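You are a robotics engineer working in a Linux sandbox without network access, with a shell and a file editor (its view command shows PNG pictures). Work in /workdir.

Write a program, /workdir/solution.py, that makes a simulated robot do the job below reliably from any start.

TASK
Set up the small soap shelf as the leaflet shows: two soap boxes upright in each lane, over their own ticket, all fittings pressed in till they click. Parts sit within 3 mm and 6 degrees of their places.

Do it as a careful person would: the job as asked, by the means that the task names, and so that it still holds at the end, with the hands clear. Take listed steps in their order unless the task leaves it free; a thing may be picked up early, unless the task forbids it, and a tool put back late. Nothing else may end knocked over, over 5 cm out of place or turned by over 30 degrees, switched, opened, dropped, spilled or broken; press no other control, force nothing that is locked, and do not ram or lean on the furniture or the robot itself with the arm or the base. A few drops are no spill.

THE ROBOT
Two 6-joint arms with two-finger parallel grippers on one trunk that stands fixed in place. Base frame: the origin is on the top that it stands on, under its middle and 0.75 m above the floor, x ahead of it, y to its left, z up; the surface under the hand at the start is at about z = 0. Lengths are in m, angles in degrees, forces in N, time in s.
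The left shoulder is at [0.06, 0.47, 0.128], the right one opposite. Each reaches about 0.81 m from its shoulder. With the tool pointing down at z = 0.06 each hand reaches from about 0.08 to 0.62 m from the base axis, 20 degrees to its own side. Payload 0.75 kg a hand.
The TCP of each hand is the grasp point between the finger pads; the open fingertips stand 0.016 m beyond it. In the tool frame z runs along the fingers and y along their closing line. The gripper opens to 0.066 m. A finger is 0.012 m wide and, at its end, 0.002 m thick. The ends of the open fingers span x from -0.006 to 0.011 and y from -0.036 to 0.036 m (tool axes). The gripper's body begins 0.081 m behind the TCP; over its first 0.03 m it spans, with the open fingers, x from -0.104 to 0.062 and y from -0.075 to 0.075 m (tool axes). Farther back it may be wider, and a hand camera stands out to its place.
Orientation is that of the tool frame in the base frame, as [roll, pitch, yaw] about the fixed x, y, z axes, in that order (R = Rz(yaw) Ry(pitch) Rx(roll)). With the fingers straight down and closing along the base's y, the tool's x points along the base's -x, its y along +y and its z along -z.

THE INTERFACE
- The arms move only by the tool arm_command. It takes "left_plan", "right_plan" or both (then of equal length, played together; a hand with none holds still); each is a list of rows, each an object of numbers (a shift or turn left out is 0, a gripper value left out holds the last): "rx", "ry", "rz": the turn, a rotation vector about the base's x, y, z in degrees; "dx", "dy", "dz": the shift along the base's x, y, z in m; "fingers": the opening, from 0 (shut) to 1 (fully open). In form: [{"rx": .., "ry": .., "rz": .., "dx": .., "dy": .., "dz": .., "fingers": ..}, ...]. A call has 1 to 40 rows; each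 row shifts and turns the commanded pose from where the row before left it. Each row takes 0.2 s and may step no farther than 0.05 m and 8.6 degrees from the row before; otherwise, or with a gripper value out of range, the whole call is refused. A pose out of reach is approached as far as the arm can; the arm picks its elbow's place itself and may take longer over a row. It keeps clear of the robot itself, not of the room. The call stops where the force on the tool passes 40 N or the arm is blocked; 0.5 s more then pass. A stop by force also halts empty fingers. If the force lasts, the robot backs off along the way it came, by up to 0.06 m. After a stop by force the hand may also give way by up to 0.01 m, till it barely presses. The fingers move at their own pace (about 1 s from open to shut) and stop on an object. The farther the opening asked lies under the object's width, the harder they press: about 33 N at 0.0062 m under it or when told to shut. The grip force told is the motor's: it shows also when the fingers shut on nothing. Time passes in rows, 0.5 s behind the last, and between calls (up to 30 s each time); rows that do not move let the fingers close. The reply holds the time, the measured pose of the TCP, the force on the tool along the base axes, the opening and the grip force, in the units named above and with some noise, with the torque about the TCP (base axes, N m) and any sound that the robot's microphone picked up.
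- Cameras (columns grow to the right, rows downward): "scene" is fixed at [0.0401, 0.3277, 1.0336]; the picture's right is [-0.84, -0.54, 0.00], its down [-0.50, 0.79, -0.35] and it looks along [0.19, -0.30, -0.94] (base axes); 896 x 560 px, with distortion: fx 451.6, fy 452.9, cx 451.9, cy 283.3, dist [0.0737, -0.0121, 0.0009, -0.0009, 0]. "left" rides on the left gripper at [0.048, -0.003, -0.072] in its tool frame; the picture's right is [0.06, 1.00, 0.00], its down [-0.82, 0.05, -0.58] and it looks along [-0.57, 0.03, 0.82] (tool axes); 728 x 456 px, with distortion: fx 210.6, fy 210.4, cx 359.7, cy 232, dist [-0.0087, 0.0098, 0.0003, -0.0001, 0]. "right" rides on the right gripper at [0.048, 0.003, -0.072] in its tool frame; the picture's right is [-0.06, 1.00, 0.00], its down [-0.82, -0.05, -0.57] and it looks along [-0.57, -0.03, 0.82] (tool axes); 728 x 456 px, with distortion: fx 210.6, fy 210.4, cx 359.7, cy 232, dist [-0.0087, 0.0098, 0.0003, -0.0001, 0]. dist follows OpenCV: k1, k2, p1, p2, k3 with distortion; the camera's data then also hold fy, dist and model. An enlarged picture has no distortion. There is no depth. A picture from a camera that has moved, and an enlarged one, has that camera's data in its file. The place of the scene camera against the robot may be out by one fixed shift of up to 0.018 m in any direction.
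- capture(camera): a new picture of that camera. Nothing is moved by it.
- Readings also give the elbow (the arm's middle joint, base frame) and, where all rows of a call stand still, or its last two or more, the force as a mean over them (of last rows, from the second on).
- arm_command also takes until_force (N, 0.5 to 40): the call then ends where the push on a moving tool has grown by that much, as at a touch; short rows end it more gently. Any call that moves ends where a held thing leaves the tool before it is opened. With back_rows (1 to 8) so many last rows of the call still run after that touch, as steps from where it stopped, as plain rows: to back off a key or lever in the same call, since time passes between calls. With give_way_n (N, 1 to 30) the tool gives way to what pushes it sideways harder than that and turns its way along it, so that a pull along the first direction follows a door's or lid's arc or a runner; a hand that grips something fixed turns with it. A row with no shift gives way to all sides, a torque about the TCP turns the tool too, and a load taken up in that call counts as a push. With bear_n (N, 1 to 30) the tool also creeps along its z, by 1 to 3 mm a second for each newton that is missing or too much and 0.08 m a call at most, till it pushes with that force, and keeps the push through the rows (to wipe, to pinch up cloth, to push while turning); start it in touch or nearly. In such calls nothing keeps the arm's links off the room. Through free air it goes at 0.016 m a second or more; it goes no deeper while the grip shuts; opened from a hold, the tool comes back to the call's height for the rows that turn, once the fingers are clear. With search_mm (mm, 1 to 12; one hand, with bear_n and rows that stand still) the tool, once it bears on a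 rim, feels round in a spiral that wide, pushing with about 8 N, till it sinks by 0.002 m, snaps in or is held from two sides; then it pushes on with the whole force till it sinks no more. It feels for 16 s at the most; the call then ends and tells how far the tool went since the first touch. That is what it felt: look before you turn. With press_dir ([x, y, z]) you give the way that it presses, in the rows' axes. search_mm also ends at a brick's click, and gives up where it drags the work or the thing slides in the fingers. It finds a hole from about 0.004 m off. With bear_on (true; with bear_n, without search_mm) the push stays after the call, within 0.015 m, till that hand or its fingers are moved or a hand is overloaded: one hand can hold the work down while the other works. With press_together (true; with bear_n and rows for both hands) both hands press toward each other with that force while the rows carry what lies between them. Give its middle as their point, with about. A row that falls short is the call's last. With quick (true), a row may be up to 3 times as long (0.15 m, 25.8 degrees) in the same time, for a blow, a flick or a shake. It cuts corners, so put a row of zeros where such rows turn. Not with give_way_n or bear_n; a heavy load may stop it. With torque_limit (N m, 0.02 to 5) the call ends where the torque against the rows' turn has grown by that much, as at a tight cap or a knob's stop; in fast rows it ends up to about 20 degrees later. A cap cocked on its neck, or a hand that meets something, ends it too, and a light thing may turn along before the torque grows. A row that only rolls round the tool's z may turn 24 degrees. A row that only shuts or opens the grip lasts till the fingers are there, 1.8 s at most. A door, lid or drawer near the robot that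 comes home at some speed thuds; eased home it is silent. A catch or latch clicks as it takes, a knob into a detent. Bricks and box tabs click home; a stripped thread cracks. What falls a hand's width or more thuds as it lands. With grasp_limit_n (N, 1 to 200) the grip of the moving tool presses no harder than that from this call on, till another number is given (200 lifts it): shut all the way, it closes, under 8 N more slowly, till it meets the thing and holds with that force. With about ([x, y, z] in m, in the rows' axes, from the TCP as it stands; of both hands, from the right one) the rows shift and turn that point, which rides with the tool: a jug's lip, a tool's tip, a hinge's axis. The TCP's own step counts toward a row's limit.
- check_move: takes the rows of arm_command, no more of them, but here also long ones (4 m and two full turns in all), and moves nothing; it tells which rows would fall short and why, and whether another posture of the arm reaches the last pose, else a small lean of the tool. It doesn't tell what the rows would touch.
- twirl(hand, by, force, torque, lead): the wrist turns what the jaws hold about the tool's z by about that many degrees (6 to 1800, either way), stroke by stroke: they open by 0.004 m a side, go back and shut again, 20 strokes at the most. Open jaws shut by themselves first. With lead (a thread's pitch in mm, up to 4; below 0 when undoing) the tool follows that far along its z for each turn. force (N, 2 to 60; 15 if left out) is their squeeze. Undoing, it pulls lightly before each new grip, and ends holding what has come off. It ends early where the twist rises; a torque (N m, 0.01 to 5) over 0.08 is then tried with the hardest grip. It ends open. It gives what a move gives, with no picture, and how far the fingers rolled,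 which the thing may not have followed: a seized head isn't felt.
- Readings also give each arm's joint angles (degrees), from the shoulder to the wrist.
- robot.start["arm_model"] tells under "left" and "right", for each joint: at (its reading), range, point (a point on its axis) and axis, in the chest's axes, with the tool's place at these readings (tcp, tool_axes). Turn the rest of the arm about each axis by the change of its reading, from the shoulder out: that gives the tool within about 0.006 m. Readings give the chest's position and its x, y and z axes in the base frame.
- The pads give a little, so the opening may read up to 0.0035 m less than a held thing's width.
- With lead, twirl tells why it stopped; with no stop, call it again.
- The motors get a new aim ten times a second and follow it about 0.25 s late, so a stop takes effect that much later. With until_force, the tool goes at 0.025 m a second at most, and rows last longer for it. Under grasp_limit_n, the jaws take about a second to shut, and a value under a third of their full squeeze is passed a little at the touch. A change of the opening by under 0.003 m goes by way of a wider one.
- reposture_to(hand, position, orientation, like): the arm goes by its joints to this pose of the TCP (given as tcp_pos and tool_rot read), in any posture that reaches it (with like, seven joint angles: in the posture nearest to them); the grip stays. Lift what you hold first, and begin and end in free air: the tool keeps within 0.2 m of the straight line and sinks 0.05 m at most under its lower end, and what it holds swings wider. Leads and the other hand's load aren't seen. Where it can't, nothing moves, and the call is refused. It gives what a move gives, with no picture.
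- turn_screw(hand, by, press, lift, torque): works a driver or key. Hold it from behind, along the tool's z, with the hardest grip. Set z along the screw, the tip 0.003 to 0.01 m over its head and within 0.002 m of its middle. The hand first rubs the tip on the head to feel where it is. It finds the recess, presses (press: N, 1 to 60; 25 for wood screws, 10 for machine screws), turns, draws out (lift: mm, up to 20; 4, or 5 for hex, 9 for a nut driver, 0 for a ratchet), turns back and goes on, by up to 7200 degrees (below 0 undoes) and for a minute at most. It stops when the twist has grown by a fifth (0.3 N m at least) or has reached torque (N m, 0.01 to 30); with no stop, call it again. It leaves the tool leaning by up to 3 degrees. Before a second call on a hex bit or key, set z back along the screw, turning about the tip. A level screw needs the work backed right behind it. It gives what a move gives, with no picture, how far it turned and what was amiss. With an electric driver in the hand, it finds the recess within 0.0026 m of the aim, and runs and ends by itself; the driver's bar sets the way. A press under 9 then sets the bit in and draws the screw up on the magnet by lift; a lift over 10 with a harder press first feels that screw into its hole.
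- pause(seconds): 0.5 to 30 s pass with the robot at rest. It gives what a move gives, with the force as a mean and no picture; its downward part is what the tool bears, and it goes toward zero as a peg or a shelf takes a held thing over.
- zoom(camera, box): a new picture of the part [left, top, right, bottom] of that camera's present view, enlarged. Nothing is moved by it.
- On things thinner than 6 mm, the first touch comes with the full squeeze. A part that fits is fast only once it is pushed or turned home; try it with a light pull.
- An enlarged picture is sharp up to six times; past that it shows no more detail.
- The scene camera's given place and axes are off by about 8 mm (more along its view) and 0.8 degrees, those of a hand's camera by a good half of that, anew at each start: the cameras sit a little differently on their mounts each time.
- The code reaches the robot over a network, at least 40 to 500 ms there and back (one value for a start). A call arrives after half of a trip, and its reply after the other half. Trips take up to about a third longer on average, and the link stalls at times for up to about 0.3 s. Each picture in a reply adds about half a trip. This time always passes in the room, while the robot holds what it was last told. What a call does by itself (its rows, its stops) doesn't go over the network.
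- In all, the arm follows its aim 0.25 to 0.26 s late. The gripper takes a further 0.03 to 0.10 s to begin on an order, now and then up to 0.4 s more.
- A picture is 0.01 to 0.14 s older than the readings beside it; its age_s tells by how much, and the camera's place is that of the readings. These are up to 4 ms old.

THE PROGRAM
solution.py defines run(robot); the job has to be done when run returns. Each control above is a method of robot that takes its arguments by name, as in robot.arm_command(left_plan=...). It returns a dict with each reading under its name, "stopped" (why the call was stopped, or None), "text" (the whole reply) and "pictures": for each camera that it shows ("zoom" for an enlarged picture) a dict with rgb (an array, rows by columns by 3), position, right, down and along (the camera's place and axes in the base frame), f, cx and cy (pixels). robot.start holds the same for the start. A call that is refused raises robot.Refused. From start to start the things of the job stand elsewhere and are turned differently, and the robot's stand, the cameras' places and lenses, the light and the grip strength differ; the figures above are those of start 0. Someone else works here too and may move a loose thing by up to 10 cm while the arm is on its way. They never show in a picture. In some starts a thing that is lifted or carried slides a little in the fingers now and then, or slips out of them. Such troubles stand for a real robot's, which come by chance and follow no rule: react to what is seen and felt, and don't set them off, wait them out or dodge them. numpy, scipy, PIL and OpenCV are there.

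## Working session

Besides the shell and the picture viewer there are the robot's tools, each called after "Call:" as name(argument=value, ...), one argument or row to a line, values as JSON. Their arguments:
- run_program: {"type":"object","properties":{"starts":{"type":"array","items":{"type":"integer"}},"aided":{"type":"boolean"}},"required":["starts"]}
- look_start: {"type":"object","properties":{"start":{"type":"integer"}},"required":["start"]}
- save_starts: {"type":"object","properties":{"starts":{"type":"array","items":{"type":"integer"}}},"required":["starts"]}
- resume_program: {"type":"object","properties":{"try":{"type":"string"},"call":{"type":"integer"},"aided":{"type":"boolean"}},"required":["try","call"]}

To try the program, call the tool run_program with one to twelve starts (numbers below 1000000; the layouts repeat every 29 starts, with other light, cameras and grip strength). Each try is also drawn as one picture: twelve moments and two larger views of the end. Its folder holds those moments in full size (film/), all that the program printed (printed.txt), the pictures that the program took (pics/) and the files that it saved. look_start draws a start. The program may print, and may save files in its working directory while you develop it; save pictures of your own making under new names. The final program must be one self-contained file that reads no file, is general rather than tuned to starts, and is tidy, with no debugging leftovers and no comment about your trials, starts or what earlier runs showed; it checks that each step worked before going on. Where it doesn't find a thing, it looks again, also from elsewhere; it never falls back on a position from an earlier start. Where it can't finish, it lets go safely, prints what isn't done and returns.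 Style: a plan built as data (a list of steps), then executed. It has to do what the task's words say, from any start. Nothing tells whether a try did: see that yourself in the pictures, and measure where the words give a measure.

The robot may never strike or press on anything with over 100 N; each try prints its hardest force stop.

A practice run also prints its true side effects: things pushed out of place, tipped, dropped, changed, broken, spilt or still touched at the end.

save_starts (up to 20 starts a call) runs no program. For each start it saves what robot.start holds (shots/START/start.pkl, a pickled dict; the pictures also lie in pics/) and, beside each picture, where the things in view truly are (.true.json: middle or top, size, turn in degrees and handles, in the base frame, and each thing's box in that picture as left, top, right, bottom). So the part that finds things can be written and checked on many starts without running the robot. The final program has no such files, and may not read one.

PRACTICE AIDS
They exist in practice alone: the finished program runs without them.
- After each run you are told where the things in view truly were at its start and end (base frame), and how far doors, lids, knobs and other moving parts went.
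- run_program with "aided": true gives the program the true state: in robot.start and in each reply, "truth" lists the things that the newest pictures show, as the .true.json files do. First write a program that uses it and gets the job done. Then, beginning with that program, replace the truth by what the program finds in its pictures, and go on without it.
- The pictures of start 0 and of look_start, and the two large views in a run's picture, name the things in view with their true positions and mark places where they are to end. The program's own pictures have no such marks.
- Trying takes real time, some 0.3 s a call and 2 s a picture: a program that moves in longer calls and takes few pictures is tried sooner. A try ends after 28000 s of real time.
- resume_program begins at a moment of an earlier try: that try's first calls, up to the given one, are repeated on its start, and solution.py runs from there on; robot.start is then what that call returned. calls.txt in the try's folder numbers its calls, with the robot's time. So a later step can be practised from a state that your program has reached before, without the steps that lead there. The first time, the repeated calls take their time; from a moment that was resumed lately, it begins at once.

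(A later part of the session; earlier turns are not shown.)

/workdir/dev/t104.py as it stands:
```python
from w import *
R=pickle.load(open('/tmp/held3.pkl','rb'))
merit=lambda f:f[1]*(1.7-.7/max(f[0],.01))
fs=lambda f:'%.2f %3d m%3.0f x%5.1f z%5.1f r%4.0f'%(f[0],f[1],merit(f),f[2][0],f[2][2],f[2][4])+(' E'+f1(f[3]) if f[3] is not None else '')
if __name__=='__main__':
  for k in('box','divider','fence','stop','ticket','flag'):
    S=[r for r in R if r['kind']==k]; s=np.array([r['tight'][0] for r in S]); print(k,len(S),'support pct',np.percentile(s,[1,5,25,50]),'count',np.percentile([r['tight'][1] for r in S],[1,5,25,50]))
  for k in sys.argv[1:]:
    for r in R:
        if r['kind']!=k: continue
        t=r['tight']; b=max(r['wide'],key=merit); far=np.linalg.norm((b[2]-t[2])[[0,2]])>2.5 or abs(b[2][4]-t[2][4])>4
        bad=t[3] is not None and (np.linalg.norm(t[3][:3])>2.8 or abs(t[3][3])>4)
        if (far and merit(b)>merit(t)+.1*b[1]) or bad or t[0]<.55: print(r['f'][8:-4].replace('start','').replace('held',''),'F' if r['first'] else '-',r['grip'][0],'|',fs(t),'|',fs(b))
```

View /tmp/sheet.png

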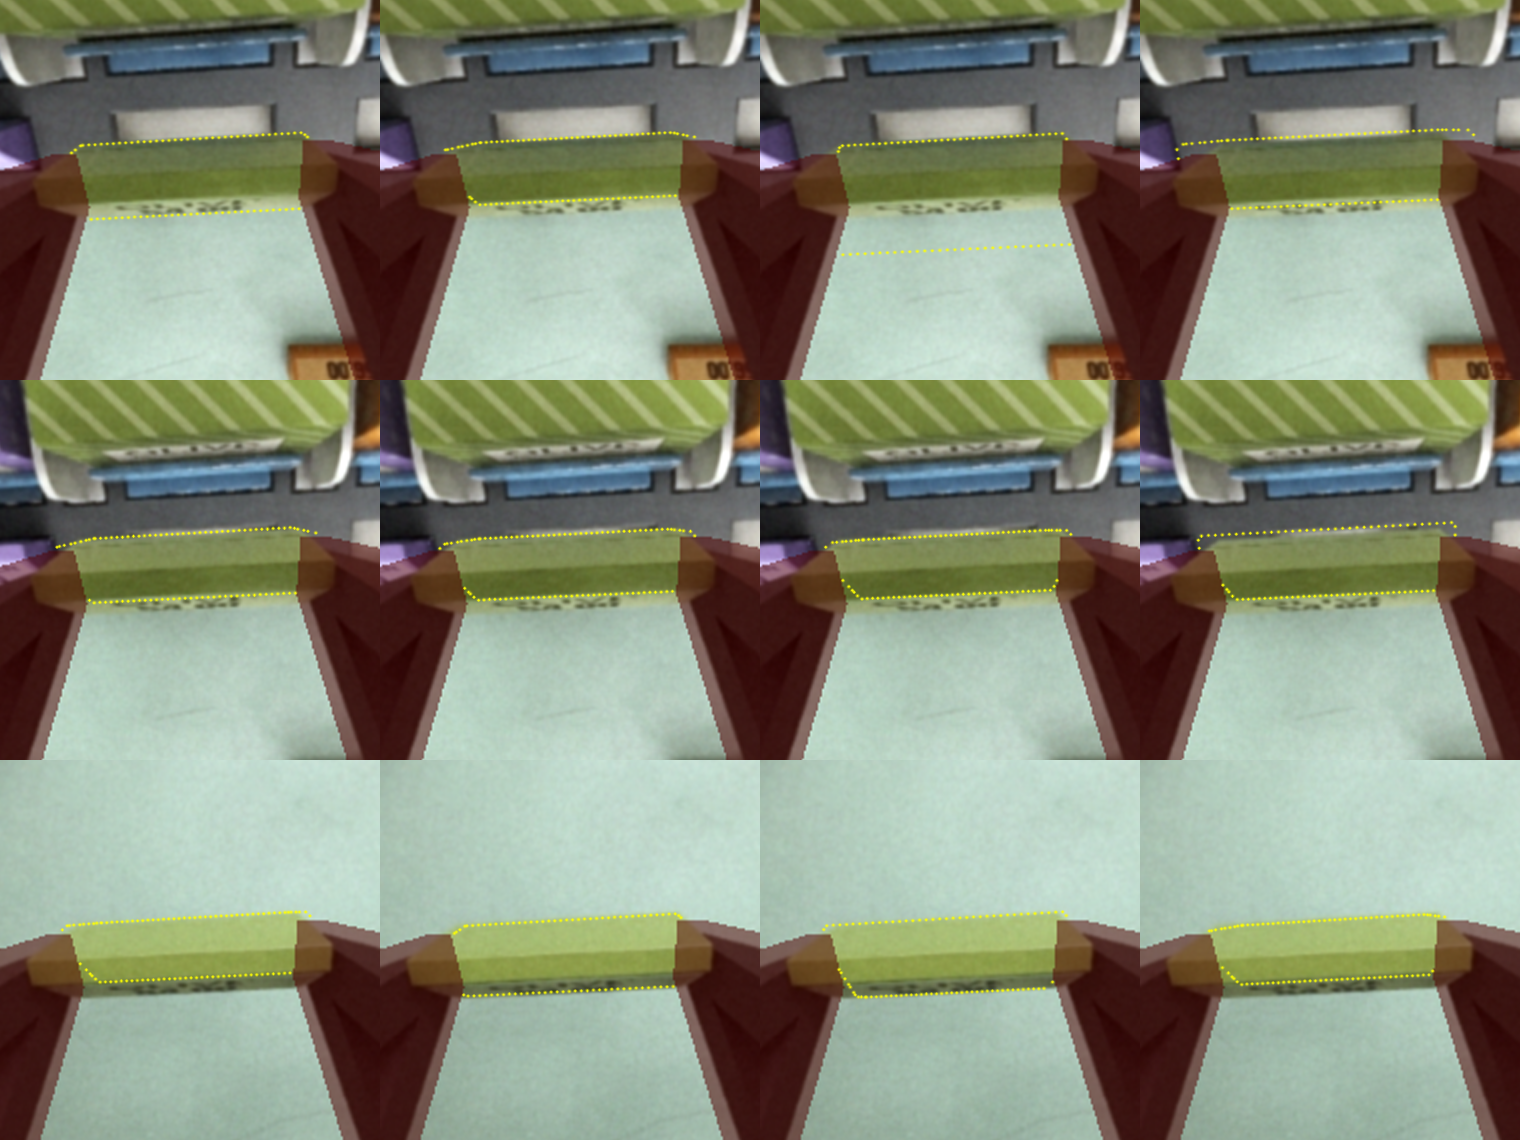

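```bash
cd /workdir/dev; cat > t106.py <<'E'
from t104 import *
def pen(f): return abs(f[2][4])/200+np.linalg.norm(f[2][[0,2]])/70
for r in R:
    t=r['tight']; b=max(r['wide'],key=lambda f:merit(f)-pen(f)*f[1])
    ok=t[0]<.86 and merit(b)-pen(b)*b[1]>merit(t)+.08*b[1] and b[0]>min(.9,max(t[0]+.3,.75))
    if ok or (t[0]<.5): print('SLID' if ok else 'lost',r['kind'],r['f'][8:-4].replace('start','').replace('held',''),'F' if r['first'] else '-',r['grip'][0],'|',fs(t),'|',fs(b))
E
python3 t106.py | sort -s -k1,2
```

```text
SLID box 030_12/241 - 1 | 0.31  34 m-18 x  3.5 z  3.8 r  -1 E[-8.5 0.5 6.5 34.0] | 1.00  92 m 92 x -1.6 z -1.2 r -34 E[-1.6 0.6 0.1 1.6]
SLID box 030_12/244 - 1 | 0.53  51 m 19 x -0.1 z  0.1 r  -1 E[-4.3 0.9 0.1 21.0] | 0.99  90 m 89 x -2.8 z  0.4 r -21 E[-1.5 0.8 0.6 0.6]
SLID box 030_12/247 - 1 | 0.84  79 m 68 x -0.4 z  0.4 r  -1 E[-1.6 -2.0 1.3 5.4] | 0.95  87 m 84 x -0.3 z -0.6 r  -7 E[-0.7 -2.2 0.2 0.0]
SLID box 030_12/260 - 1 | 0.49  47 m 13 x -5.5 z  2.2 r  -0 E[-0.7 -1.4 8.2 33.3] | 0.98  99 m 98 x -0.2 z -1.8 r -35 E[-1.4 -1.4 -0.4 -0.7]
SLID box 037_36/247 - 1 | 0.47  52 m 11 x -0.0 z  0.9 r  -4 E[2.0 -1.1 2.3 4.5] | 0.98 106 m105 x -0.9 z -0.4 r  -8 E[0.9 -1.1 1.0 0.0]
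SLID box 037_42/342 - 1 | 0.42  35 m  1 x  0.7 z -1.1 r  -1 E[-2.9 -1.2 0.7 4.6] | 0.94  76 m 72 x -0.4 z -2.9 r  -6 E[-1.2 -1.0 -0.9 3.0]
SLID box 037_42/364 F 1 | 0.73  61 m 45 x  0.4 z -1.4 r  -0 E[1.4 0.9 4.7 0.3] | 0.99  81 m 80 x  2.6 z -3.4 r  -1 E[-0.1 1.0 2.1 0.2]
SLID box 037_47/231 F 1 | 0.46  52 m 10 x  2.8 z  1.1 r   1 E[1.4 0.3 6.8 -1.0] | 0.81  87 m 73 x  4.1 z -5.5 r   0 E[0.0 -0.8 0.3 -0.2]
SLID box 037_47/241 - 1 | 0.41  43 m -1 x  0.9 z  2.0 r  -1 E[-1.6 0.7 3.6 8.3] | 0.98 100 m 99 x -1.3 z -1.0 r  -9 E[0.5 0.4 1.4 0.9]
SLID box 043_59/335 F 1 | 0.63  57 m 34 x  0.5 z  5.4 r  -0 E[-0.0 -2.2 -5.3 0.8] | 0.99  93 m 92 x  0.1 z 11.0 r  -0 E[0.4 -1.3 0.3 0.3]
SLID box 043_61/369 F 1 | 0.73  67 m 50 x  0.8 z  6.8 r  -0 E[-0.5 -0.2 -2.6 0.9] | 0.97  92 m 90 x  1.5 z  9.7 r  -2 E[-0.1 -0.4 0.3 0.3]
SLID box 049_28/380 - 1 | 0.44  48 m  5 x -0.1 z -0.6 r   0 | 0.97  89 m 87 x -5.0 z  1.4 r -40
SLID box 049_28/386 - 1 | 0.37  40 m -8 x  1.0 z -2.9 r   1 | 0.97  89 m 87 x -4.4 z  0.7 r -36
SLID box 049_28/398 - 1 | 0.57  62 m 30 x  0.3 z -0.6 r   0 | 0.89  85 m 78 x -6.7 z  5.2 r -22
SLID box 049_28/410 - 1 | 0.65  69 m 43 x -0.4 z  0.5 r  -0 | 1.00  98 m 98 x -5.1 z  5.3 r -13
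SLID divider 019_16/131 F 0 | 0.84 105 m 91 x -0.6 z  0.1 r  -2 E[0.0 1.0 -5.1 -2.2] | 0.95 121 m116 x -1.1 z  6.9 r  -1 E[-0.1 -1.0 1.4 -1.1]
SLID divider 019_17/126 F 0 | 0.85 104 m 91 x -0.7 z -0.1 r  -1 E[-0.5 -1.8 0.9 -1.6] | 0.93 114 m108 x -2.2 z  1.6 r  -1 E[-0.5 -1.0 3.1 -0.9]
SLID divider 032_12/146 F 0 | 0.84 107 m 93 x -0.2 z -0.3 r  -0 E[0.5 -0.2 1.0 0.0] | 0.93 116 m110 x -1.1 z -0.7 r   1 E[0.4 1.0 0.9 0.0]
SLID divider 037_45/144 F 0 | 0.48  46 m 11 x -0.0 z  0.1 r  -0 E[-1.3 -1.5 -0.4 -0.4] | 0.80 121 m 99 x -2.9 z  6.9 r -18 E[-0.5 3.5 16.2 -18.2]
SLID divider 037_47/146 F 0 | 0.83 100 m 86 x -0.1 z -0.3 r  -0 E[-0.9 3.1 5.4 0.5] | 0.94 115 m110 x  3.6 z -3.3 r  -1 E[-0.9 -0.1 1.8 -0.1]
SLID divider 043_60/161 - 0 | 0.72 104 m 76 x  0.0 z  0.1 r  -2 E[0.9 0.9 1.7 -0.3] | 0.91 136 m126 x  1.0 z  2.4 r  -9 E[1.1 -1.7 3.6 -8.0]
SLID divider 043_64/185 F 0 | 0.83 102 m 87 x -0.0 z -0.0 r   1 E[0.6 0.1 -0.5 -1.4] | 0.94 103 m 98 x  0.8 z  0.6 r  -1 E[0.8 1.1 0.1 -1.4]
SLID divider 047_69/113 F 0 | 0.75  86 m 66 x  0.2 z  0.0 r   0 E[-0.9 -0.6 0.0 -0.1] | 0.90  94 m 87 x  0.2 z -0.2 r   0 E[0.4 -0.6 -0.2 -3.2]
SLID fence 017_2/195 F 1 | 0.85  40 m 35 x  0.5 z  0.3 r  -0 E[2.0 0.2 -3.7 -0.3] | 1.00  49 m 49 x -0.3 z  3.3 r   2 E[1.0 0.2 -0.8 -1.8]
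SLID fence 019_16/223 F 1 | 0.83  39 m 33 x -0.2 z  0.2 r  -0 E[0.1 -0.7 -1.1 -0.4] | 0.94  44 m 42 x -0.8 z  3.0 r  -0 E[0.0 -0.7 1.8 -0.6]
SLID fence 019_17/236 F 1 | 0.71  35 m 25 x -1.4 z -0.2 r  -0 | 0.91  41 m 38 x -1.7 z -2.6 r   0
SLID fence 019_9/159 F 1 | 0.81  43 m 36 x -0.9 z -0.1 r  -1 | 0.93  50 m 47 x -2.1 z  4.0 r  -2
SLID fence 019_9/175 F 1 | 0.80  47 m 39 x  0.5 z  0.5 r  -0 E[0.2 1.2 -3.4 0.3] | 0.93  55 m 52 x -0.1 z  5.5 r  -4 E[0.4 1.2 1.7 -3.4]
SLID fence 030_13/194 F 1 | 0.78  50 m 40 x -0.4 z  0.2 r  -0 | 0.90  56 m 52 x -1.3 z  1.7 r   4
SLID fence 032_11/208 F 1 | 0.82  45 m 38 x -0.4 z  0.1 r  -0 | 0.91  52 m 48 x -1.7 z  4.6 r   1
SLID fence 032_11/224 F 1 | 0.70  38 m 27 x -0.1 z  0.1 r  -0 E[0.9 0.3 1.1 -0.4] | 0.91  51 m 48 x -2.0 z  0.4 r   2 E[-1.3 0.4 1.4 -2.3]
SLID fence 032_15/198 F 1 | 0.83  50 m 43 x -0.5 z -0.0 r  -0 E[0.9 -0.8 1.0 -0.7] | 0.92  55 m 51 x -1.0 z  2.2 r   0 E[1.6 -0.7 3.2 -0.5]
SLID fence 037_42/179 F 1 | 0.80  49 m 41 x  0.1 z  0.2 r   1 | 0.92  55 m 51 x  2.3 z -1.6 r   1
SLID fence 047_70/164 F 1 | 0.86  48 m 42 x -0.4 z -0.0 r   0 E[-1.6 -0.2 1.9 -0.4] | 0.91  51 m 48 x -0.9 z  0.8 r  -0 E[-2.1 -0.2 2.7 -0.1]
SLID fence 049_22/235 F 1 | 0.84  49 m 43 x -0.3 z  0.2 r  -0 | 0.92  54 m 50 x -1.0 z  2.8 r  -2
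SLID fence 049_22/346 - 1 | 0.84  51 m 44 x -0.8 z -0.1 r  -0 | 0.95  60 m 58 x -0.7 z -1.2 r  -1
SLID fence 049_25/180 F 1 | 0.83  49 m 42 x -0.2 z  0.1 r   0 | 0.92  56 m 52 x -1.3 z  0.2 r   2
SLID fence 049_25/197 F 1 | 0.78  51 m 41 x -0.3 z -0.2 r  -0 | 0.90  57 m 53 x -2.5 z  0.8 r   2
SLID fence 049_28/170 F 1 | 0.80  45 m 37 x -0.3 z  0.2 r  -1 | 0.93  54 m 51 x -1.5 z  4.5 r   3
SLID fence 049_28/204 F 1 | 0.83  50 m 43 x -0.0 z  0.2 r  -0 | 0.93  57 m 54 x -1.2 z  3.5 r   4
SLID flag 017_1/581 - 1 | 0.38  27 m -4 x -0.0 z -0.0 r   0 | 0.86  54 m 48 x -2.6 z -7.1 r  -2
SLID flag 032_11/607 - 1 | 0.83  40 m 34 x -0.1 z -0.0 r  -0 | 0.98  51 m 50 x -2.3 z  9.6 r  -2
SLID flag 032_11/626 - 1 | 0.40  19 m -1 x  0.4 z  0.3 r  -1 | 0.96  80 m 78 x -2.8 z -6.3 r  27
SLID flag 043_61/633 F 1 | 0.86  54 m 48 x -0.0 z -0.1 r  -0 | 0.91  61 m 57 x -1.5 z  0.8 r   4
SLID flag 047_66/594 F 0 | 0.25  31 m-36 x  1.1 z  1.7 r   0 | 0.76  99 m 77 x  4.8 z  6.7 r   4
SLID flag 047_69/604 F 1 | 0.54  42 m 17 x -0.1 z  0.0 r  -0 | 0.86  61 m 54 x -0.8 z  1.2 r   1
SLID stop 016_3/434 F 0 | 0.74  84 m 63 x  0.4 z  0.3 r   0 | 0.97  84 m 82 x  0.3 z  0.8 r   0
SLID stop 018_5/504 F 0 | 0.59  55 m 28 x  1.7 z  0.8 r  -1 | 0.98  93 m 92 x  2.1 z  3.4 r   1
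SLID stop 019_8/427 F 0 | 0.83  48 m 41 x  0.2 z -0.2 r   0 | 0.91  53 m 50 x  1.4 z -0.3 r  -2
SLID stop 032_15/376 F 0 | 0.06   5 m-54 x -0.0 z  0.1 r   0 E[0.4 1.2 -4.6 12.9] | 0.94 112 m107 x -0.7 z  4.7 r -13 E[0.3 0.8 1.6 0.3]
SLID stop 037_40/441 F 0 | 0.72  72 m 52 x -0.2 z  0.0 r  -3 E[-0.2 -0.1 -0.1 2.2] | 0.98 108 m107 x  0.3 z  2.2 r  -4 E[-0.1 -0.0 2.4 0.6]
SLID stop 037_40/479 F 0 | 0.72  69 m 50 x -0.6 z -0.1 r  -3 E[-1.0 0.2 0.1 1.9] | 1.00  99 m 99 x -0.5 z  2.3 r  -4 E[-1.0 -0.1 2.7 0.7]
SLID stop 037_47/474 F 0 | 0.83  63 m 54 x  0.5 z -0.3 r   2 | 1.00  76 m 76 x  2.5 z -2.9 r   0
SLID stop 037_47/486 - 0 | 0.36  27 m -6 x -0.2 z -0.8 r  -0 | 0.98  62 m 61 x -0.3 z -2.6 r -11
SLID stop 037_48/468 F 0 | 0.58  45 m 23 x  1.2 z  0.4 r  -3 | 1.00  76 m 76 x -1.7 z  6.2 r  -8
SLID stop 037_48/471 - 0 | 0.78  59 m 47 x -0.3 z  0.7 r  -0 | 1.00  76 m 76 x -1.9 z  5.7 r  -2
SLID stop 037_48/491 F 0 | 0.86  77 m 68 x  0.4 z  1.1 r  -0 | 0.97  85 m 83 x -0.1 z  3.3 r  -0
SLID stop 043_60/448 F 0 | 0.84  84 m 73 x -0.0 z  1.1 r  -0 E[-0.4 0.5 -0.1 -0.0] | 0.96  90 m 87 x -0.7 z  3.0 r  -0 E[-0.3 -0.2 1.8 0.2]
SLID stop 043_60/468 F 0 | 0.70  62 m 43 x -0.1 z  0.0 r  -2 | 0.96  88 m 85 x -0.1 z  2.4 r  -4
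SLID stop 043_60/503 - 0 | 0.14  14 m-46 x -0.2 z  0.1 r  -0 E[-0.2 1.9 1.6 9.9] | 1.00 100 m100 x -2.2 z  0.3 r -10 E[-0.1 -1.4 2.7 0.3]
SLID stop 043_61/499 F 0 | 0.82  42 m 36 x  0.1 z -0.0 r   0 | 0.96  49 m 48 x  2.8 z -1.7 r  -3
SLID stop 043_64/572 - 0 | 0.22  22 m-32 x -0.2 z  0.4 r  -0 E[-0.9 3.5 2.9 9.6] | 0.95  86 m 82 x -3.6 z -1.7 r  -9 E[-0.6 -0.5 1.2 1.1]
SLID stop 047_66/442 F 0 | 0.82  51 m 43 x  1.1 z  0.3 r   2 | 0.92  56 m 52 x  2.4 z  0.9 r  -1
SLID stop 047_66/478 F 0 | 0.66  61 m 39 x -0.2 z -0.1 r  -1 E[-0.2 -0.1 -0.3 2.5] | 0.96  88 m 85 x  0.0 z  2.9 r  -4 E[-0.2 0.0 3.0 0.3]
SLID stop 047_71/498 F 1 | 0.68  54 m 36 x -1.3 z  3.1 r  -1 E[-0.3 0.4 0.3 4.6] | 0.96  77 m 75 x -1.6 z  4.1 r  -6 E[0.5 0.4 2.5 -0.1]
SLID stop 049_25/482 F 0 | 0.84  52 m 45 x  0.2 z -0.1 r   0 | 0.95  57 m 55 x  2.9 z -2.8 r  -3
SLID ticket 017_4/615 F 0 | 0.67   8 m  5 x -0.8 z  0.9 r  -0 | 0.92  11 m 10 x -0.4 z -0.5 r  -1
SLID ticket 018_6/610 - 0 | 0.81  63 m 52 x -0.2 z  0.6 r  -1 | 1.00  79 m 79 x -3.4 z -2.2 r  15
SLID ticket 029_8/567 - 0 | 0.58  43 m 21 x -0.8 z  0.7 r  -0 | 0.99  74 m 73 x -2.3 z -1.0 r   8
SLID ticket 030_12/574 - 0 | 0.63  51 m 30 x -0.0 z  0.3 r  -0 E[-2.0 2.7 3.7 8.9] | 0.99  79 m 78 x -2.2 z -1.6 r   9 E[-1.9 0.5 1.8 0.2]
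SLID ticket 030_13/548 - 0 | 0.84  41 m 35 x -0.0 z  0.3 r   0 | 0.92  45 m 42 x  0.1 z  0.0 r   0
SLID ticket 032_15/488 F 0 | 0.81  56 m 47 x -1.1 z  1.2 r  -1 | 0.93  63 m 60 x -0.9 z  0.5 r  -2
SLID ticket 037_45/518 F 1 | 0.17  12 m-30 x -0.5 z  2.5 r  -0 E[0.7 -2.6 -14.2 36.8] | 0.91  71 m 66 x -4.1 z  7.0 r -33 E[1.8 -1.7 -0.3 3.8]
SLID ticket 037_45/521 - 1 | 0.54  38 m 15 x -1.3 z  1.9 r  -1 E[-1.2 -1.6 0.7 21.0] | 0.94  73 m 70 x  3.4 z  1.0 r -18 E[2.2 -1.6 1.1 4.4]
SLID ticket 041_45/518 F 1 | 0.36  25 m -6 x -1.6 z  4.4 r  -0 E[-0.7 -1.0 -5.3 19.0] | 0.91  69 m 64 x -1.9 z  3.7 r -21 E[2.0 -0.8 -0.7 -0.8]
SLID ticket 041_45/521 - 1 | 0.84  66 m 57 x  0.3 z  3.0 r  -1 E[3.0 -1.8 1.0 1.7] | 0.91  73 m 68 x  1.1 z  2.7 r  -5 E[4.0 -1.8 1.0 -1.8]
lost box 049_28/392 - 1 | 0.46  49 m  8 x  1.1 z -2.8 r   1 | 0.51  54 m 18 x  1.4 z -3.5 r   2
lost divider 049_22/163 F 0 | 0.33  29 m-12 x  0.9 z  0.0 r   0 | 0.60  32 m 17 x  2.7 z  0.6 r  20
lost divider 049_22/168 - 0 | 0.47  38 m  9 x  0.2 z -0.3 r   0 | 0.57  50 m 23 x -2.7 z -4.3 r  -2
lost divider 049_22/171 - 0 | 0.24  18 m-21 x  0.1 z  0.1 r   1 | 0.49  27 m  7 x  2.8 z  4.6 r  42
lost divider 049_22/176 - 0 | 0.29  16 m-12 x  0.0 z -0.0 r  -1 | 0.47  42 m  8 x  3.4 z  2.6 r -25
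lost divider 049_22/181 - 0 | 0.30  17 m-10 x -0.2 z -0.1 r  -0 | 0.56  35 m 15 x  7.4 z  2.6 r  61
lost divider 049_22/186 - 0 | 0.46  25 m  5 x  0.0 z  0.2 r   1 | 0.73  33 m 25 x  2.3 z  6.1 r  20
lost flag 019_17/697 - 1 | 0.40  32 m -2 x  0.0 z -0.0 r  -0 | 0.70  33 m 23 x -2.5 z  0.7 r -18
lost flag 032_11/635 - 1 | 0.31  15 m -8 x  0.2 z  0.1 r  -0 | 0.64  53 m 32 x  1.0 z -4.1 r  24
lost flag 032_11/653 - 1 | 0.43  21 m  1 x -0.2 z -0.2 r   1 | 0.57  27 m 13 x -1.1 z  0.4 r   2
lost flag 037_43/576 F 1 | 0.48  48 m 11 x  0.5 z  0.1 r   0 | 0.69  50 m 35 x  6.5 z  2.8 r -23
lost flag 043_59/589 F 1 | 0.48  36 m  9 x  0.1 z  0.1 r   0 | 0.73  30 m 22 x  5.3 z  3.5 r -16
lost flag 049_28/680 F 1 | 0.49  34 m 10 x  1.1 z  0.4 r   1 | 0.53  35 m 13 x  1.5 z  0.3 r   0
```

```bash
cd /workdir; wc -l src/*; cat src/i_job.py
```

```text
     7 src/0_head.txt
   227 src/a_geometry.py
   187 src/b_parts.py
   284 src/c_vision.py
   242 src/d_arm.py
    72 src/e_base.py
   202 src/f_find.py
   137 src/g_world.py
   387 src/h_plan.py
   495 src/i_job.py
  2240 total
# ---------------------------------------------------------------- the work

# Postures from which each hand looks over its half of the table: waist, radius, tilt and roll.
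SWEEP = [(75, 0.38, 5, 0), (42, 0.42, 15, 0), (20, 0.41, 18, 0), (0, 0.40, 20, 0), (14, 0.45, 0, -90),
         (5, 0.38, 5, -90), (8, 0.28, 0, -90), (15, 0.36, 10, 0), (45, 0.31, 0, 0), (88, 0.31, 0, 0),
         (90, 0.32, 0, 165), (55, 0.33, 0, 165), (15, 0.35, 0, 165)]


@dataclass
class Load:
    arm: Arm
    thing: Thing
    grip: Grip
    pose: np.ndarray        # of the part in the tool's frame
    stop_over: list         # the place on the table that it is bound for, if any, with what that is worth
    chances: int = 4        # how often it may still be offered to its place before it is gripped anew


def centred(held, grip):
    """A part's pose in the hand, moved to where the shut fingers keep it."""
    return shifted(held, (0, -apply(held, np.array(grip.tips) * MM)[1], 0))


class Job:
    def __init__(self, robot):
        self.arms = [Arm(robot, side) for side in ("left", "right")]
        for arm in self.arms:
            arm.gains = white_balance(robot.start["pictures"][arm.side]["rgb"])
        self.world = World()
        self.busy = self.arms[0]    # the arm that worked last
        self.focus = None           # where to look after some trouble
        self.attempt = []           # the tool's pose that is being tried, if any
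        self.load = None
        self.retreat = None         # in a tight place: the pose to go back to, and how wide to open
        self.done = []

    # getting about

    def travel(self, arm, tool, opening=None):
        """Rise, cross over and come down to a pose; the other arm makes room first."""
        for other in self.arms:
            if other is not arm:
                self.park(other)
        self.cross(arm, tool, opening)

    def cross(self, arm, tool, opening=None):
        load = self.load if self.load and self.load.arm is arm else None
        hand = (round(max(arm.opening, opening or 0)), *((load.thing, load.pose) if load else ()))
        up, down = (climb(self.world, arm, end, *hand) for end in (arm.tool, tool))
        if not (up and down):
            raise NoWay(f"no room for the {arm.side} arm above its work")
        arm.go(up[1:] + route(self.world, arm, up[-1], down[-1], *hand) + down[-2::-1], opening)

    def park(self, arm):
        if np.abs(arm.read - PARKED).max() > 8 * DEG:
            self.cross(arm, arm.forward(PARKED + arm.offsets))

    # looking

    def sweep(self):
        views = []
        for arm in self.arms:
            self.park(arm)
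        for arm in self.arms:
            for waist, radius, tilt, roll in SWEEP:
                facing = rot_z(arm.sign * waist * DEG)
                arm.go([arm.posture(pose(arm.shoulder * (1, 1, 0) + facing @ (radius, 0, 0.23),
                                         facing @ rot_y(-tilt * DEG) @ pointing_down(arm.sign * roll * DEG)))],
                       FULL_OPENING)
                views.append(arm.look())
            arm.go([PARKED])
        return views

    def survey(self):
        """Find the base, calibrate both arms by it, then measure all that stands on the table."""
        world, sightings = self.world, []
        for arm in self.arms:
            arm.go([PARKED])
        views = self.sweep()
        world.base = search_base(views)

        def sight(view):
            view.arm.locate(view)
            if (np.linalg.norm(view.pose[:3, 3] - world.base[:3, 3]) < 0.42
                    and len(outline_in(view, base_traces(SLOTS), world.base, ())[0]) > 300):
                known = sum(seen[0].arm is view.arm for seen in sightings)
                fit = locate_base(view, world.base, (36 if known < 4 else 20) * MM)
                if fit.support > 0.7:
                    sightings.append(sighting(view, fit))
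                    world.base = calibrate(self.arms, world.base, sightings)

        for view in sorted(views, key=lambda view: np.linalg.norm(view.pose[:3, 3] - world.base[:3, 3])):
            sight(view)
        for arm in self.arms:
            arm.looked = [view.read + arm.offsets for view, *_ in sightings if view.arm is arm]
            for view in self.look_at(arm, world.base[:3, 3], 6):
                views.append(view)
                sight(view)
            if sum(view.arm is arm for view, *_ in sightings) < 4:
                raise Trouble(f"the {arm.side} hand does not see the base well enough")
        for view in views:
            view.arm.locate(view)
        world.measure_room(views)
        world.things = list(find_things(views, world.fixed, []))
        world.measure_clutter(views)
        self.search(views)
        self.focus = world.base[:3, 3]

    def take_in(self, views):
        """Forget the loose things that these pictures show to be gone, and add the new ones."""
        world = self.world

        def borne_out(thing, unseen):
            others = [other for other in world.things if other is not thing]
            return agreement(nearest_views(views, thing.middle), thing, others, unseen)

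        world.things = [thing for thing in world.things if thing.fitted or borne_out(thing, 1.0) > 0.6]
        world.carve(views)
        for new in find_changes(views, world.fixed, world.things):
            alike = [thing for thing in world.things if thing.kind is new.kind]
            world.add(new)
            if len(alike) >= new.kind.count:
                world.things.remove(min((thing for thing in alike + [new] if not thing.fitted),
                                        key=lambda thing: borne_out(thing, 0.7)))
        DEV.world(self, views)

    def look_at(self, arm, point, count):
        """Take pictures of a point from some sides that the hand has not seen it from."""
        for q in vantages(self.world, arm, point * (1, 1, 0), count, arm.looked[-12:]):
            arm.looked.append(q)
            try:
                self.travel(arm, arm.forward(q), FULL_OPENING)
            except NoWay:
                continue
            yield arm.look()

    def look_around(self, point):
        """Take in what stands round a point, and look farther while a part is missing."""
        views = []
        for arms, count in (([self.busy], 4), (self.arms, 5), ([], 0)):
            for arm in arms:
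                views += self.look_at(arm, point, count)
            if not arms:
                views += self.sweep()
            self.take_in(views)
            self.search(views)
            if not wanting(self.world.things):
                return

    def search(self, views):
        """Look closely at the places where the colour of a missing part shows in some pictures."""
        world, visited = self.world, []
        for _ in range(3):
            patches = [patch for kind in wanting(world.things) for view in views
                       for patch in blobs(view, kind.colour, world.fixed, world.things)]
            spots = (view.ground(centre, 0.02) for _, view, _, centre in sorted(patches, key=lambda p: -p[0]))
            spot = next((at for at in spots if all(np.linalg.norm(at - other) > 0.06 for other in visited)), None)
            if spot is None:
                return
            visited.append(spot)
            views += self.look_at(min(self.arms, key=lambda arm: np.linalg.norm(arm.shoulder - spot)), spot, 4)
            self.take_in(views)

    def refit(self, view, thing):
        """Fit a thing that rests on something, near where it is thought to be."""
        traces, hiders = thing.kind.traces, self.world.near(thing.middle, thing)
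        rise, tilt = (0.6, 0.7) if thing.upright else (2, 3)
        coarse, fine, fits = (21, 12, 3), (6, 3, 1.5), []
        tries = [(0, [fine]), (0, [coarse, fine])]
        for turn, searches in tries + [(np.pi, [coarse, fine])] * (thing.upright and not thing.kind.two_faced):
            guess = thing.pose @ flat(0, 0, turn)
            for reach, swing, step in searches:
                guess = slide_to_edges([view], traces, guess, hiders, reach * MM, swing * DEG, step * MM)
            prior = spread(np.array((8, 8, rise)) * MM, np.array((tilt, tilt, 8)) * DEG, guess[:3, :3])
            fits.append(fit_edges([view], traces, guess, prior, hiders))
        return max(fits, key=lambda fit: fit.support * (fit.count > 20))

    def measure_load(self, view):
        """See how the part sits between the fingers: as it was gripped, unless it clearly has slid."""
        load = self.load
        hiders = self.world.near(view.tool[:3, 3], load.thing, 0.3)

        def fit_from(held, slide, turn):
            prior = spread(np.array((slide, 0.7, slide)) * MM, np.array((1.5, turn, 1.5)) * DEG, held[:3, :3],
                           apply(inverse(held), TIPS))
            return fit_edges([view], load.thing.kind.traces, view.tool @ held, prior, hiders)

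        def merit(fit):
            return fit.count * (1.7 - 0.7 / max(fit.support, 0.01))

        down = unit(view.tool[2, :3] * (-1, 0, -1)) * MM
        broad = load.grip.width > 10        # only then does a slight slide downwards show from above
        fit = fit_from(shifted(load.pose, down * 2), 2.5, 2) if broad else fit_from(load.pose, 0.9, 2)
        for turns, needed in (((0, -8, 8), min(0.8, fit.support + 0.3)), ((-17, 17, -27, 27, -38, 38), 0.94)):
            if fit.support < 0.7:
                slid = max((fit_from(pose(TIPS + down * far, rot_y(turn * DEG)) @ pose(-TIPS) @ load.pose, 2, 4)
                            for far, turn in itertools.product((0, 4.5, 9, -5), turns)), key=merit)
                if merit(slid) > merit(fit) + 0.25 * slid.count and slid.support > needed:
                    fit = slid
        DEV.held(view, load, fit)
        load.pose = inverse(view.tool) @ fit.pose
        load.thing.pose = fit.pose

    def measure_base(self, view):
        """The base's pose as this picture has it, by the empty slots and the fittings."""
        base = self.world.base
        empty = [step.place[:2] + step.slot for step in PLAN if step.slot and step not in self.done]
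        near = self.world.near(base[:3, 3], reach=0.25)
        traces = [outline_in(view, base_traces(empty), base, near)]
        for thing in near:
            if thing.fitted and thing.kind not in BOXES.values():
                point, out, colours = outline_in(view, thing.kind.traces, thing.pose,
                                                 [other for other in near if other is not thing])
                on_base = inverse(base) @ thing.pose
                traces.append((apply(on_base, point), out @ on_base[:3, :3].T, colours))
        prior = spread(0.8 * MM, 0.3 * DEG, about=apply(inverse(base), view.pose[:3, 3]))
        fit = fit_edges([view], lambda eye: traces, base, prior, reaches=(2, 1.2, 0.8))
        DEV.base(view, self, traces, fit)
        return fit.pose if fit.support > 0.45 and fit.count > 30 else base

    # handling

    def follow(self, arm, tool, within, under=0.0):
        """Move carefully to a pose near things, or a little under it, and make sure that nothing was in the way."""
        for _ in range(4):
            arm.go(arm.line(tool), pace=0.015)
            DEV.moved(arm, tool)
            miss = apply(arm.tool, TIPS) - apply(tool, TIPS)
            if np.linalg.norm(miss[:2]) < within and abs(miss[2] + under / 2) < within + 0.8 * MM + under / 2:
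                return
            if miss[2] > 3.5 * MM and arm.force[2] > 7:
                raise Trouble("the hand has met something on its way down")
        if np.linalg.norm(miss) > 5 * MM:
            raise Trouble("something is in the way of the hand")

    def pick(self, move):
        arm, thing, grip = move.arm, move.thing, move.hold.grip
        self.busy, self.focus, self.attempt = arm, thing.middle, move.take[-1:]
        self.travel(arm, move.take[0], FULL_OPENING)
        view = arm.look()
        fit = self.refit(view, thing)
        DEV.seen(view, self, thing, fit)
        shift, turn = apart(thing.pose, fit.pose)
        change, thing.pose = fit.pose @ inverse(thing.pose), fit.pose
        if fit.support < 0.55 or shift > 12 * MM or turn > 12 * DEG:
            if fit.support < 0.7:
                self.world.things.remove(thing)
            raise Trouble(f"the {thing.kind.name} is not where it was")
        hover, tool = change @ move.take[0], change @ move.take[-1]
        arm.go(arm.line(hover), move.opening, pace=0.02)
        self.retreat, up = (hover, move.opening), unit((move.take[1] - move.take[2])[:3, 3])
        for height, within in ((24, 3), (9, 2.5), (0, 1.8)):
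            self.follow(arm, shifted(tool, up * height * MM), within * MM)
        arm.set_fingers(0)
        DEV.gripped(arm, grip)
        if not grip.least < arm.opening < grip.width + 1.5 + (move.opening - grip.opening) * 0.6:
            raise Trouble(f"the fingers did not close on the {thing.kind.name}")
        held = centred(inverse(arm.tool) @ tool @ inverse(move.hold.tool), grip)
        self.load = Load(arm, thing, grip, held, [] if move.step else [(move.way[-1], -2)])
        if arm.opening > grip.width + 1:
            self.load.chances = 0
            raise Trouble(f"the {thing.kind.name} sits askew between the fingers")
        self.back_off(arm)
        self.attempt = []

    def back_off(self, arm):
        """Leave a tight place the way that the hand came in."""
        if self.retreat:
            (tool, _), self.retreat = self.retreat, None
            first = shifted(arm.tool, (tool[:3, 3] - arm.tool[:3, 3]) * (0, 0, 0.45))
            arm.go(arm.line(first, tool), pace=0.012)

    def put(self, way, step):
        """Set the load down along a way: on the shelf, or without a step on the table."""
        load = self.load
        arm, thing = load.arm, load.thing
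        load.chances -= 1
        self.travel(arm, way[0] @ inverse(load.pose))
        view, planned = arm.look(), load.pose
        self.measure_load(view)
        shift, turn = apart(planned @ pose(thing.kind.shape.middle), load.pose @ pose(thing.kind.shape.middle))
        if shift > 5 * MM or turn > 5 * DEG:
            load.chances *= turn < 12 * DEG
            raise Trouble(f"the {thing.kind.name} has slid in the fingers")
        change = self.measure_base(view) @ inverse(self.world.base) if step else np.eye(4)
        tools = [change @ stop @ inverse(load.pose) for stop in way]
        opening = step.opening(load.grip) if step else load.grip.opening
        self.retreat, self.attempt = (tools[0], opening), tools[-1:]
        for tool in tools[1:-1]:
            self.follow(arm, tool, (1.3 if step else 3) * MM, 1.4 * MM)
        if step and step.slot:
            self.press(arm, tools[-1])
        elif step:
            self.stand(arm, tools, step)
        else:
            self.lower(arm, tools[-1], 12 * MM)
        arm.release(opening)
        DEV.moved(arm, tools[-1], 'released')
        self.load, self.retreat, thing.pose, self.focus = None, None, way[-1], way[-1][:3, 3]
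        hold = Hold(load.grip, inverse(load.pose))
        up = thing.pose[:3, 2] if step else np.array([0, 0, 1.0])
        entry = within_reach(arm, shifted(thing.pose, up * rise(thing.kind, thing.pose, hold)), hold.tool)
        arm.go(arm.line(shifted(arm.tool, (way[1] - way[-1])[:3, 3]), entry @ hold.tool), pace=0.012)
        if step:
            thing.pose = self.world.base @ step.seat
            if step.pull:
                self.draw_up(arm, tools[-1][:3, :3], [change @ thing.pose @ stop for stop in step.pull])
            self.confirm(arm, thing, step)
        self.attempt = []
        if max(rest[2, :3] @ thing.pose[2, :3] for rest in thing.kind.shape.rests) < math.cos(5 * DEG):
            self.world.things.remove(thing)
            raise Trouble(f"the {thing.kind.name} had to be set down on an edge")

    def draw_up(self, arm, axes, stops):
        """Pull a box with the lower finger of the open hand, while the other passes over it."""
        arm.set_fingers(FULL_OPENING)
        self.retreat = (arm.tool, FULL_OPENING)
        tip = TIPS - (0, np.sign(axes[2, 1]) * FULL_OPENING / 2 * MM, 0)
        try:
            for stop in stops:
                self.follow(arm, pose(stop[:3, 3] - axes @ tip, axes), 1.3 * MM)
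        except Trouble as trouble:
            print(f"While drawing a box up: {trouble}.")
            arm.relax()
        self.back_off(arm)

    def stand(self, arm, tools, step):
        """Lower a box on to the deck, and again if it lands beside its place."""
        for within in (0.8, 1.0, 1.2, 1.5, np.inf):
            self.lower(arm, tools[-1], 5 * MM)
            across, along = (apply(arm.tool, TIPS) - apply(tools[-1], TIPS)) @ self.world.base[:3, :2] / MM
            if math.hypot(across, along * (0.4 if step.pull else 1)) < within:
                return
            DEV.log("    again")
            for tool in tools[-3:-1]:
                self.follow(arm, tool, 1.3 * MM, 1.4 * MM)

    def lower(self, arm, tool, within):
        """Bring a part down until it stands."""
        arm.go(arm.line(raised(tool, -MM)), pace=0.008, touching=True)
        DEV.moved(arm, tool)
        for force in (1.5, 3, 4.5):
            height, pressed = arm.tool[2, 3], arm.force[2] > 10
            if not pressed:
                arm.push(tool, force)
            DEV.moved(arm, tool)
            if pressed or height - MM < arm.tool[2, 3] < tool[2, 3] + 2.5 * MM:
                break
        if apart(arm.tool, tool)[0] > within:
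            raise Trouble(f"the {self.load.thing.kind.name} does not come down as it should")
        arm.relax(1.0)
        DEV.moved(arm, tool)

    def press(self, arm, tool):
        """Push a fitting home until it clicks."""
        load, arm.clicks = self.load, []
        name = load.thing.kind.name
        enough = 17 if load.thing.kind in TICKETS.values() else 9       # a ticket is a tight fit
        sideways = min(55 / load.grip.tips[2], 3)                       # more would turn it in the fingers
        wiggles, force = [0.7 * sideways, sideways], 2
        arm.go(arm.line(tool), pace=0.008, touching=True)
        DEV.moved(arm, tool)
        for _ in range(10):
            miss = apply(arm.tool, TIPS) - apply(tool, TIPS)
            aside, high = np.linalg.norm(miss[:2]) / MM, miss[2] / MM
            if arm.clicked or arm.force[2] > 25:
                break
            if aside > 5 or high < -7:
                raise Trouble(f"the {name} gives way instead of going in")
            if wiggles and 2.5 < high < 8.5 and arm.force[2] > enough:
                arm.wiggle(wiggles.pop(0))
                DEV.log("    wiggle")
            elif high > 5 and (arm.force[2] > enough + 5 or aside > 3):
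                break
            else:
                arm.push(tool, force)
                force += 4
            DEV.moved(arm, tool)
        if not arm.clicked:
            if high > DECK - SEAT + 1:      # higher than the rim can hold it: it hangs lower than it seemed
                load.pose = centred(shifted(load.pose, -arm.tool[2, :3] * (high - DECK + SEAT + 1) * MM), load.grip)
            raise Trouble(f"the {name} has met the rim of its slot" if high > 5 else f"the {name} does not click")
        arm.relax(2.5)
        DEV.moved(arm, tool)

    def confirm(self, arm, thing, step):
        """A fitting must not have popped out again; a box must be seen to stand in its place."""
        if step.slot and not arm.clicked:
            raise Trouble(f"the {thing.kind.name} has popped out again")
        if not step.slot:
            arm.set_fingers(FULL_OPENING)
            view, others = arm.look(), self.world.near(thing.middle, thing)
            seen = max(agreement([view], Thing(thing.kind, thing.pose @ flat(0, back * MM)), others)
                       for back in (0, 4, 8))
            DEV.check(view, self, thing, seen)
            if seen < 0.55:
                raise Trouble(f"the {thing.kind.name} does not stand in its place")
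        thing.fitted = True
        self.done.append(step)

    def get_clear(self):
        """Stop pushing, notice a lost load, and leave any tight place."""
        arm = self.busy
        arm.relax()
        if self.load and arm.opening < self.load.grip.least:
            self.world.things.remove(self.load.thing)
            self.load, self.focus = None, apply(arm.tool, TIPS)
        if not self.load:
            arm.set_fingers(self.retreat[1] if self.retreat else FULL_OPENING)
        self.back_off(arm)

    def recover(self):
        self.get_clear()
        if not self.load:
            self.look_around(self.focus)

    def choose(self, step):
        """The next move; it comes closer to things than usual only if there is no other."""
        for self.world.caution in (1.0, 0.7, 0.4):
            move = step is PLAN[0] and early_move(self.world, self.arms)
            if move := move or next_move(self.world, self.arms, step):
                return move
        raise Trouble(f"no {step.kind.name} can be brought to its place")

    def advance(self, step):
        """Make one move towards a step."""
        load = self.load
        if load:
            goes_on = load.thing.kind is step.kind and not load.stop_over and load.chances > 0
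            self.put(*ways_on(self.world, load, step if goes_on else None))
        else:
            self.focus = min((thing.middle for thing in self.world.loose if thing.kind is step.kind),
                             key=lambda middle: np.linalg.norm(middle - self.focus), default=self.focus)
            move = self.choose(step)
            DEV.move(self, step, move)
            self.pick(move)
            self.put(move.way, move.step)

    def carry_out(self, step):
        troubles, shaken = 0, False
        for _ in range(20):
            try:
                if shaken:
                    self.recover()
                shaken = False
                self.advance(step)
            except Trouble as trouble:
                print(f"At {step}: {trouble}.")
                DEV.trouble(self, trouble)
                self.world.mishaps += self.attempt
                self.attempt, troubles, shaken = [], troubles + 1, True
            if step in self.done:
                return
            if troubles > 9:
                break
        raise Trouble(f"{step} could not be placed")

    def inspect(self):
        """Look the shelf over; a step whose part is not seen in its place is not done."""
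        views = list(self.look_at(self.busy, self.world.base[:3, 3], 3))
        for step in PLAN:
            *others, part = sorted(self.world.things, key=lambda thing: -np.linalg.norm(
                (self.world.base @ step.seat - thing.pose)[:3, 3]))
            DEV.log('  inspect', step, round(agreement(views, part, others, 1.0), 2))
            if agreement(views, part, others, 1.0) < (0.2 if step.slot else 0.35):
                self.done.remove(step)

    def let_go(self):
        """Set down what is still held, and bring both hands clear."""
        for _ in range(3):
            try:
                self.get_clear()
                if self.load:
                    self.put(*ways_on(self.world, self.load, None))
                for arm in self.arms:
                    self.park(arm)
                return
            except Trouble as trouble:
                print(f"While letting go: {trouble}.")


def run(robot):
    job = Job(robot)
    try:
        job.survey()
        for step in PLAN:
            job.carry_out(step)
        job.inspect()
    except (Trouble, robot.Refused) as trouble:
        print(f"Giving up: {trouble}.")
    job.let_go()
    for step in PLAN:
        if step not in job.done:
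            print(f"Not done: {step}.")
    print(f"{len(job.done)} of {len(PLAN)} parts are in place.")
```

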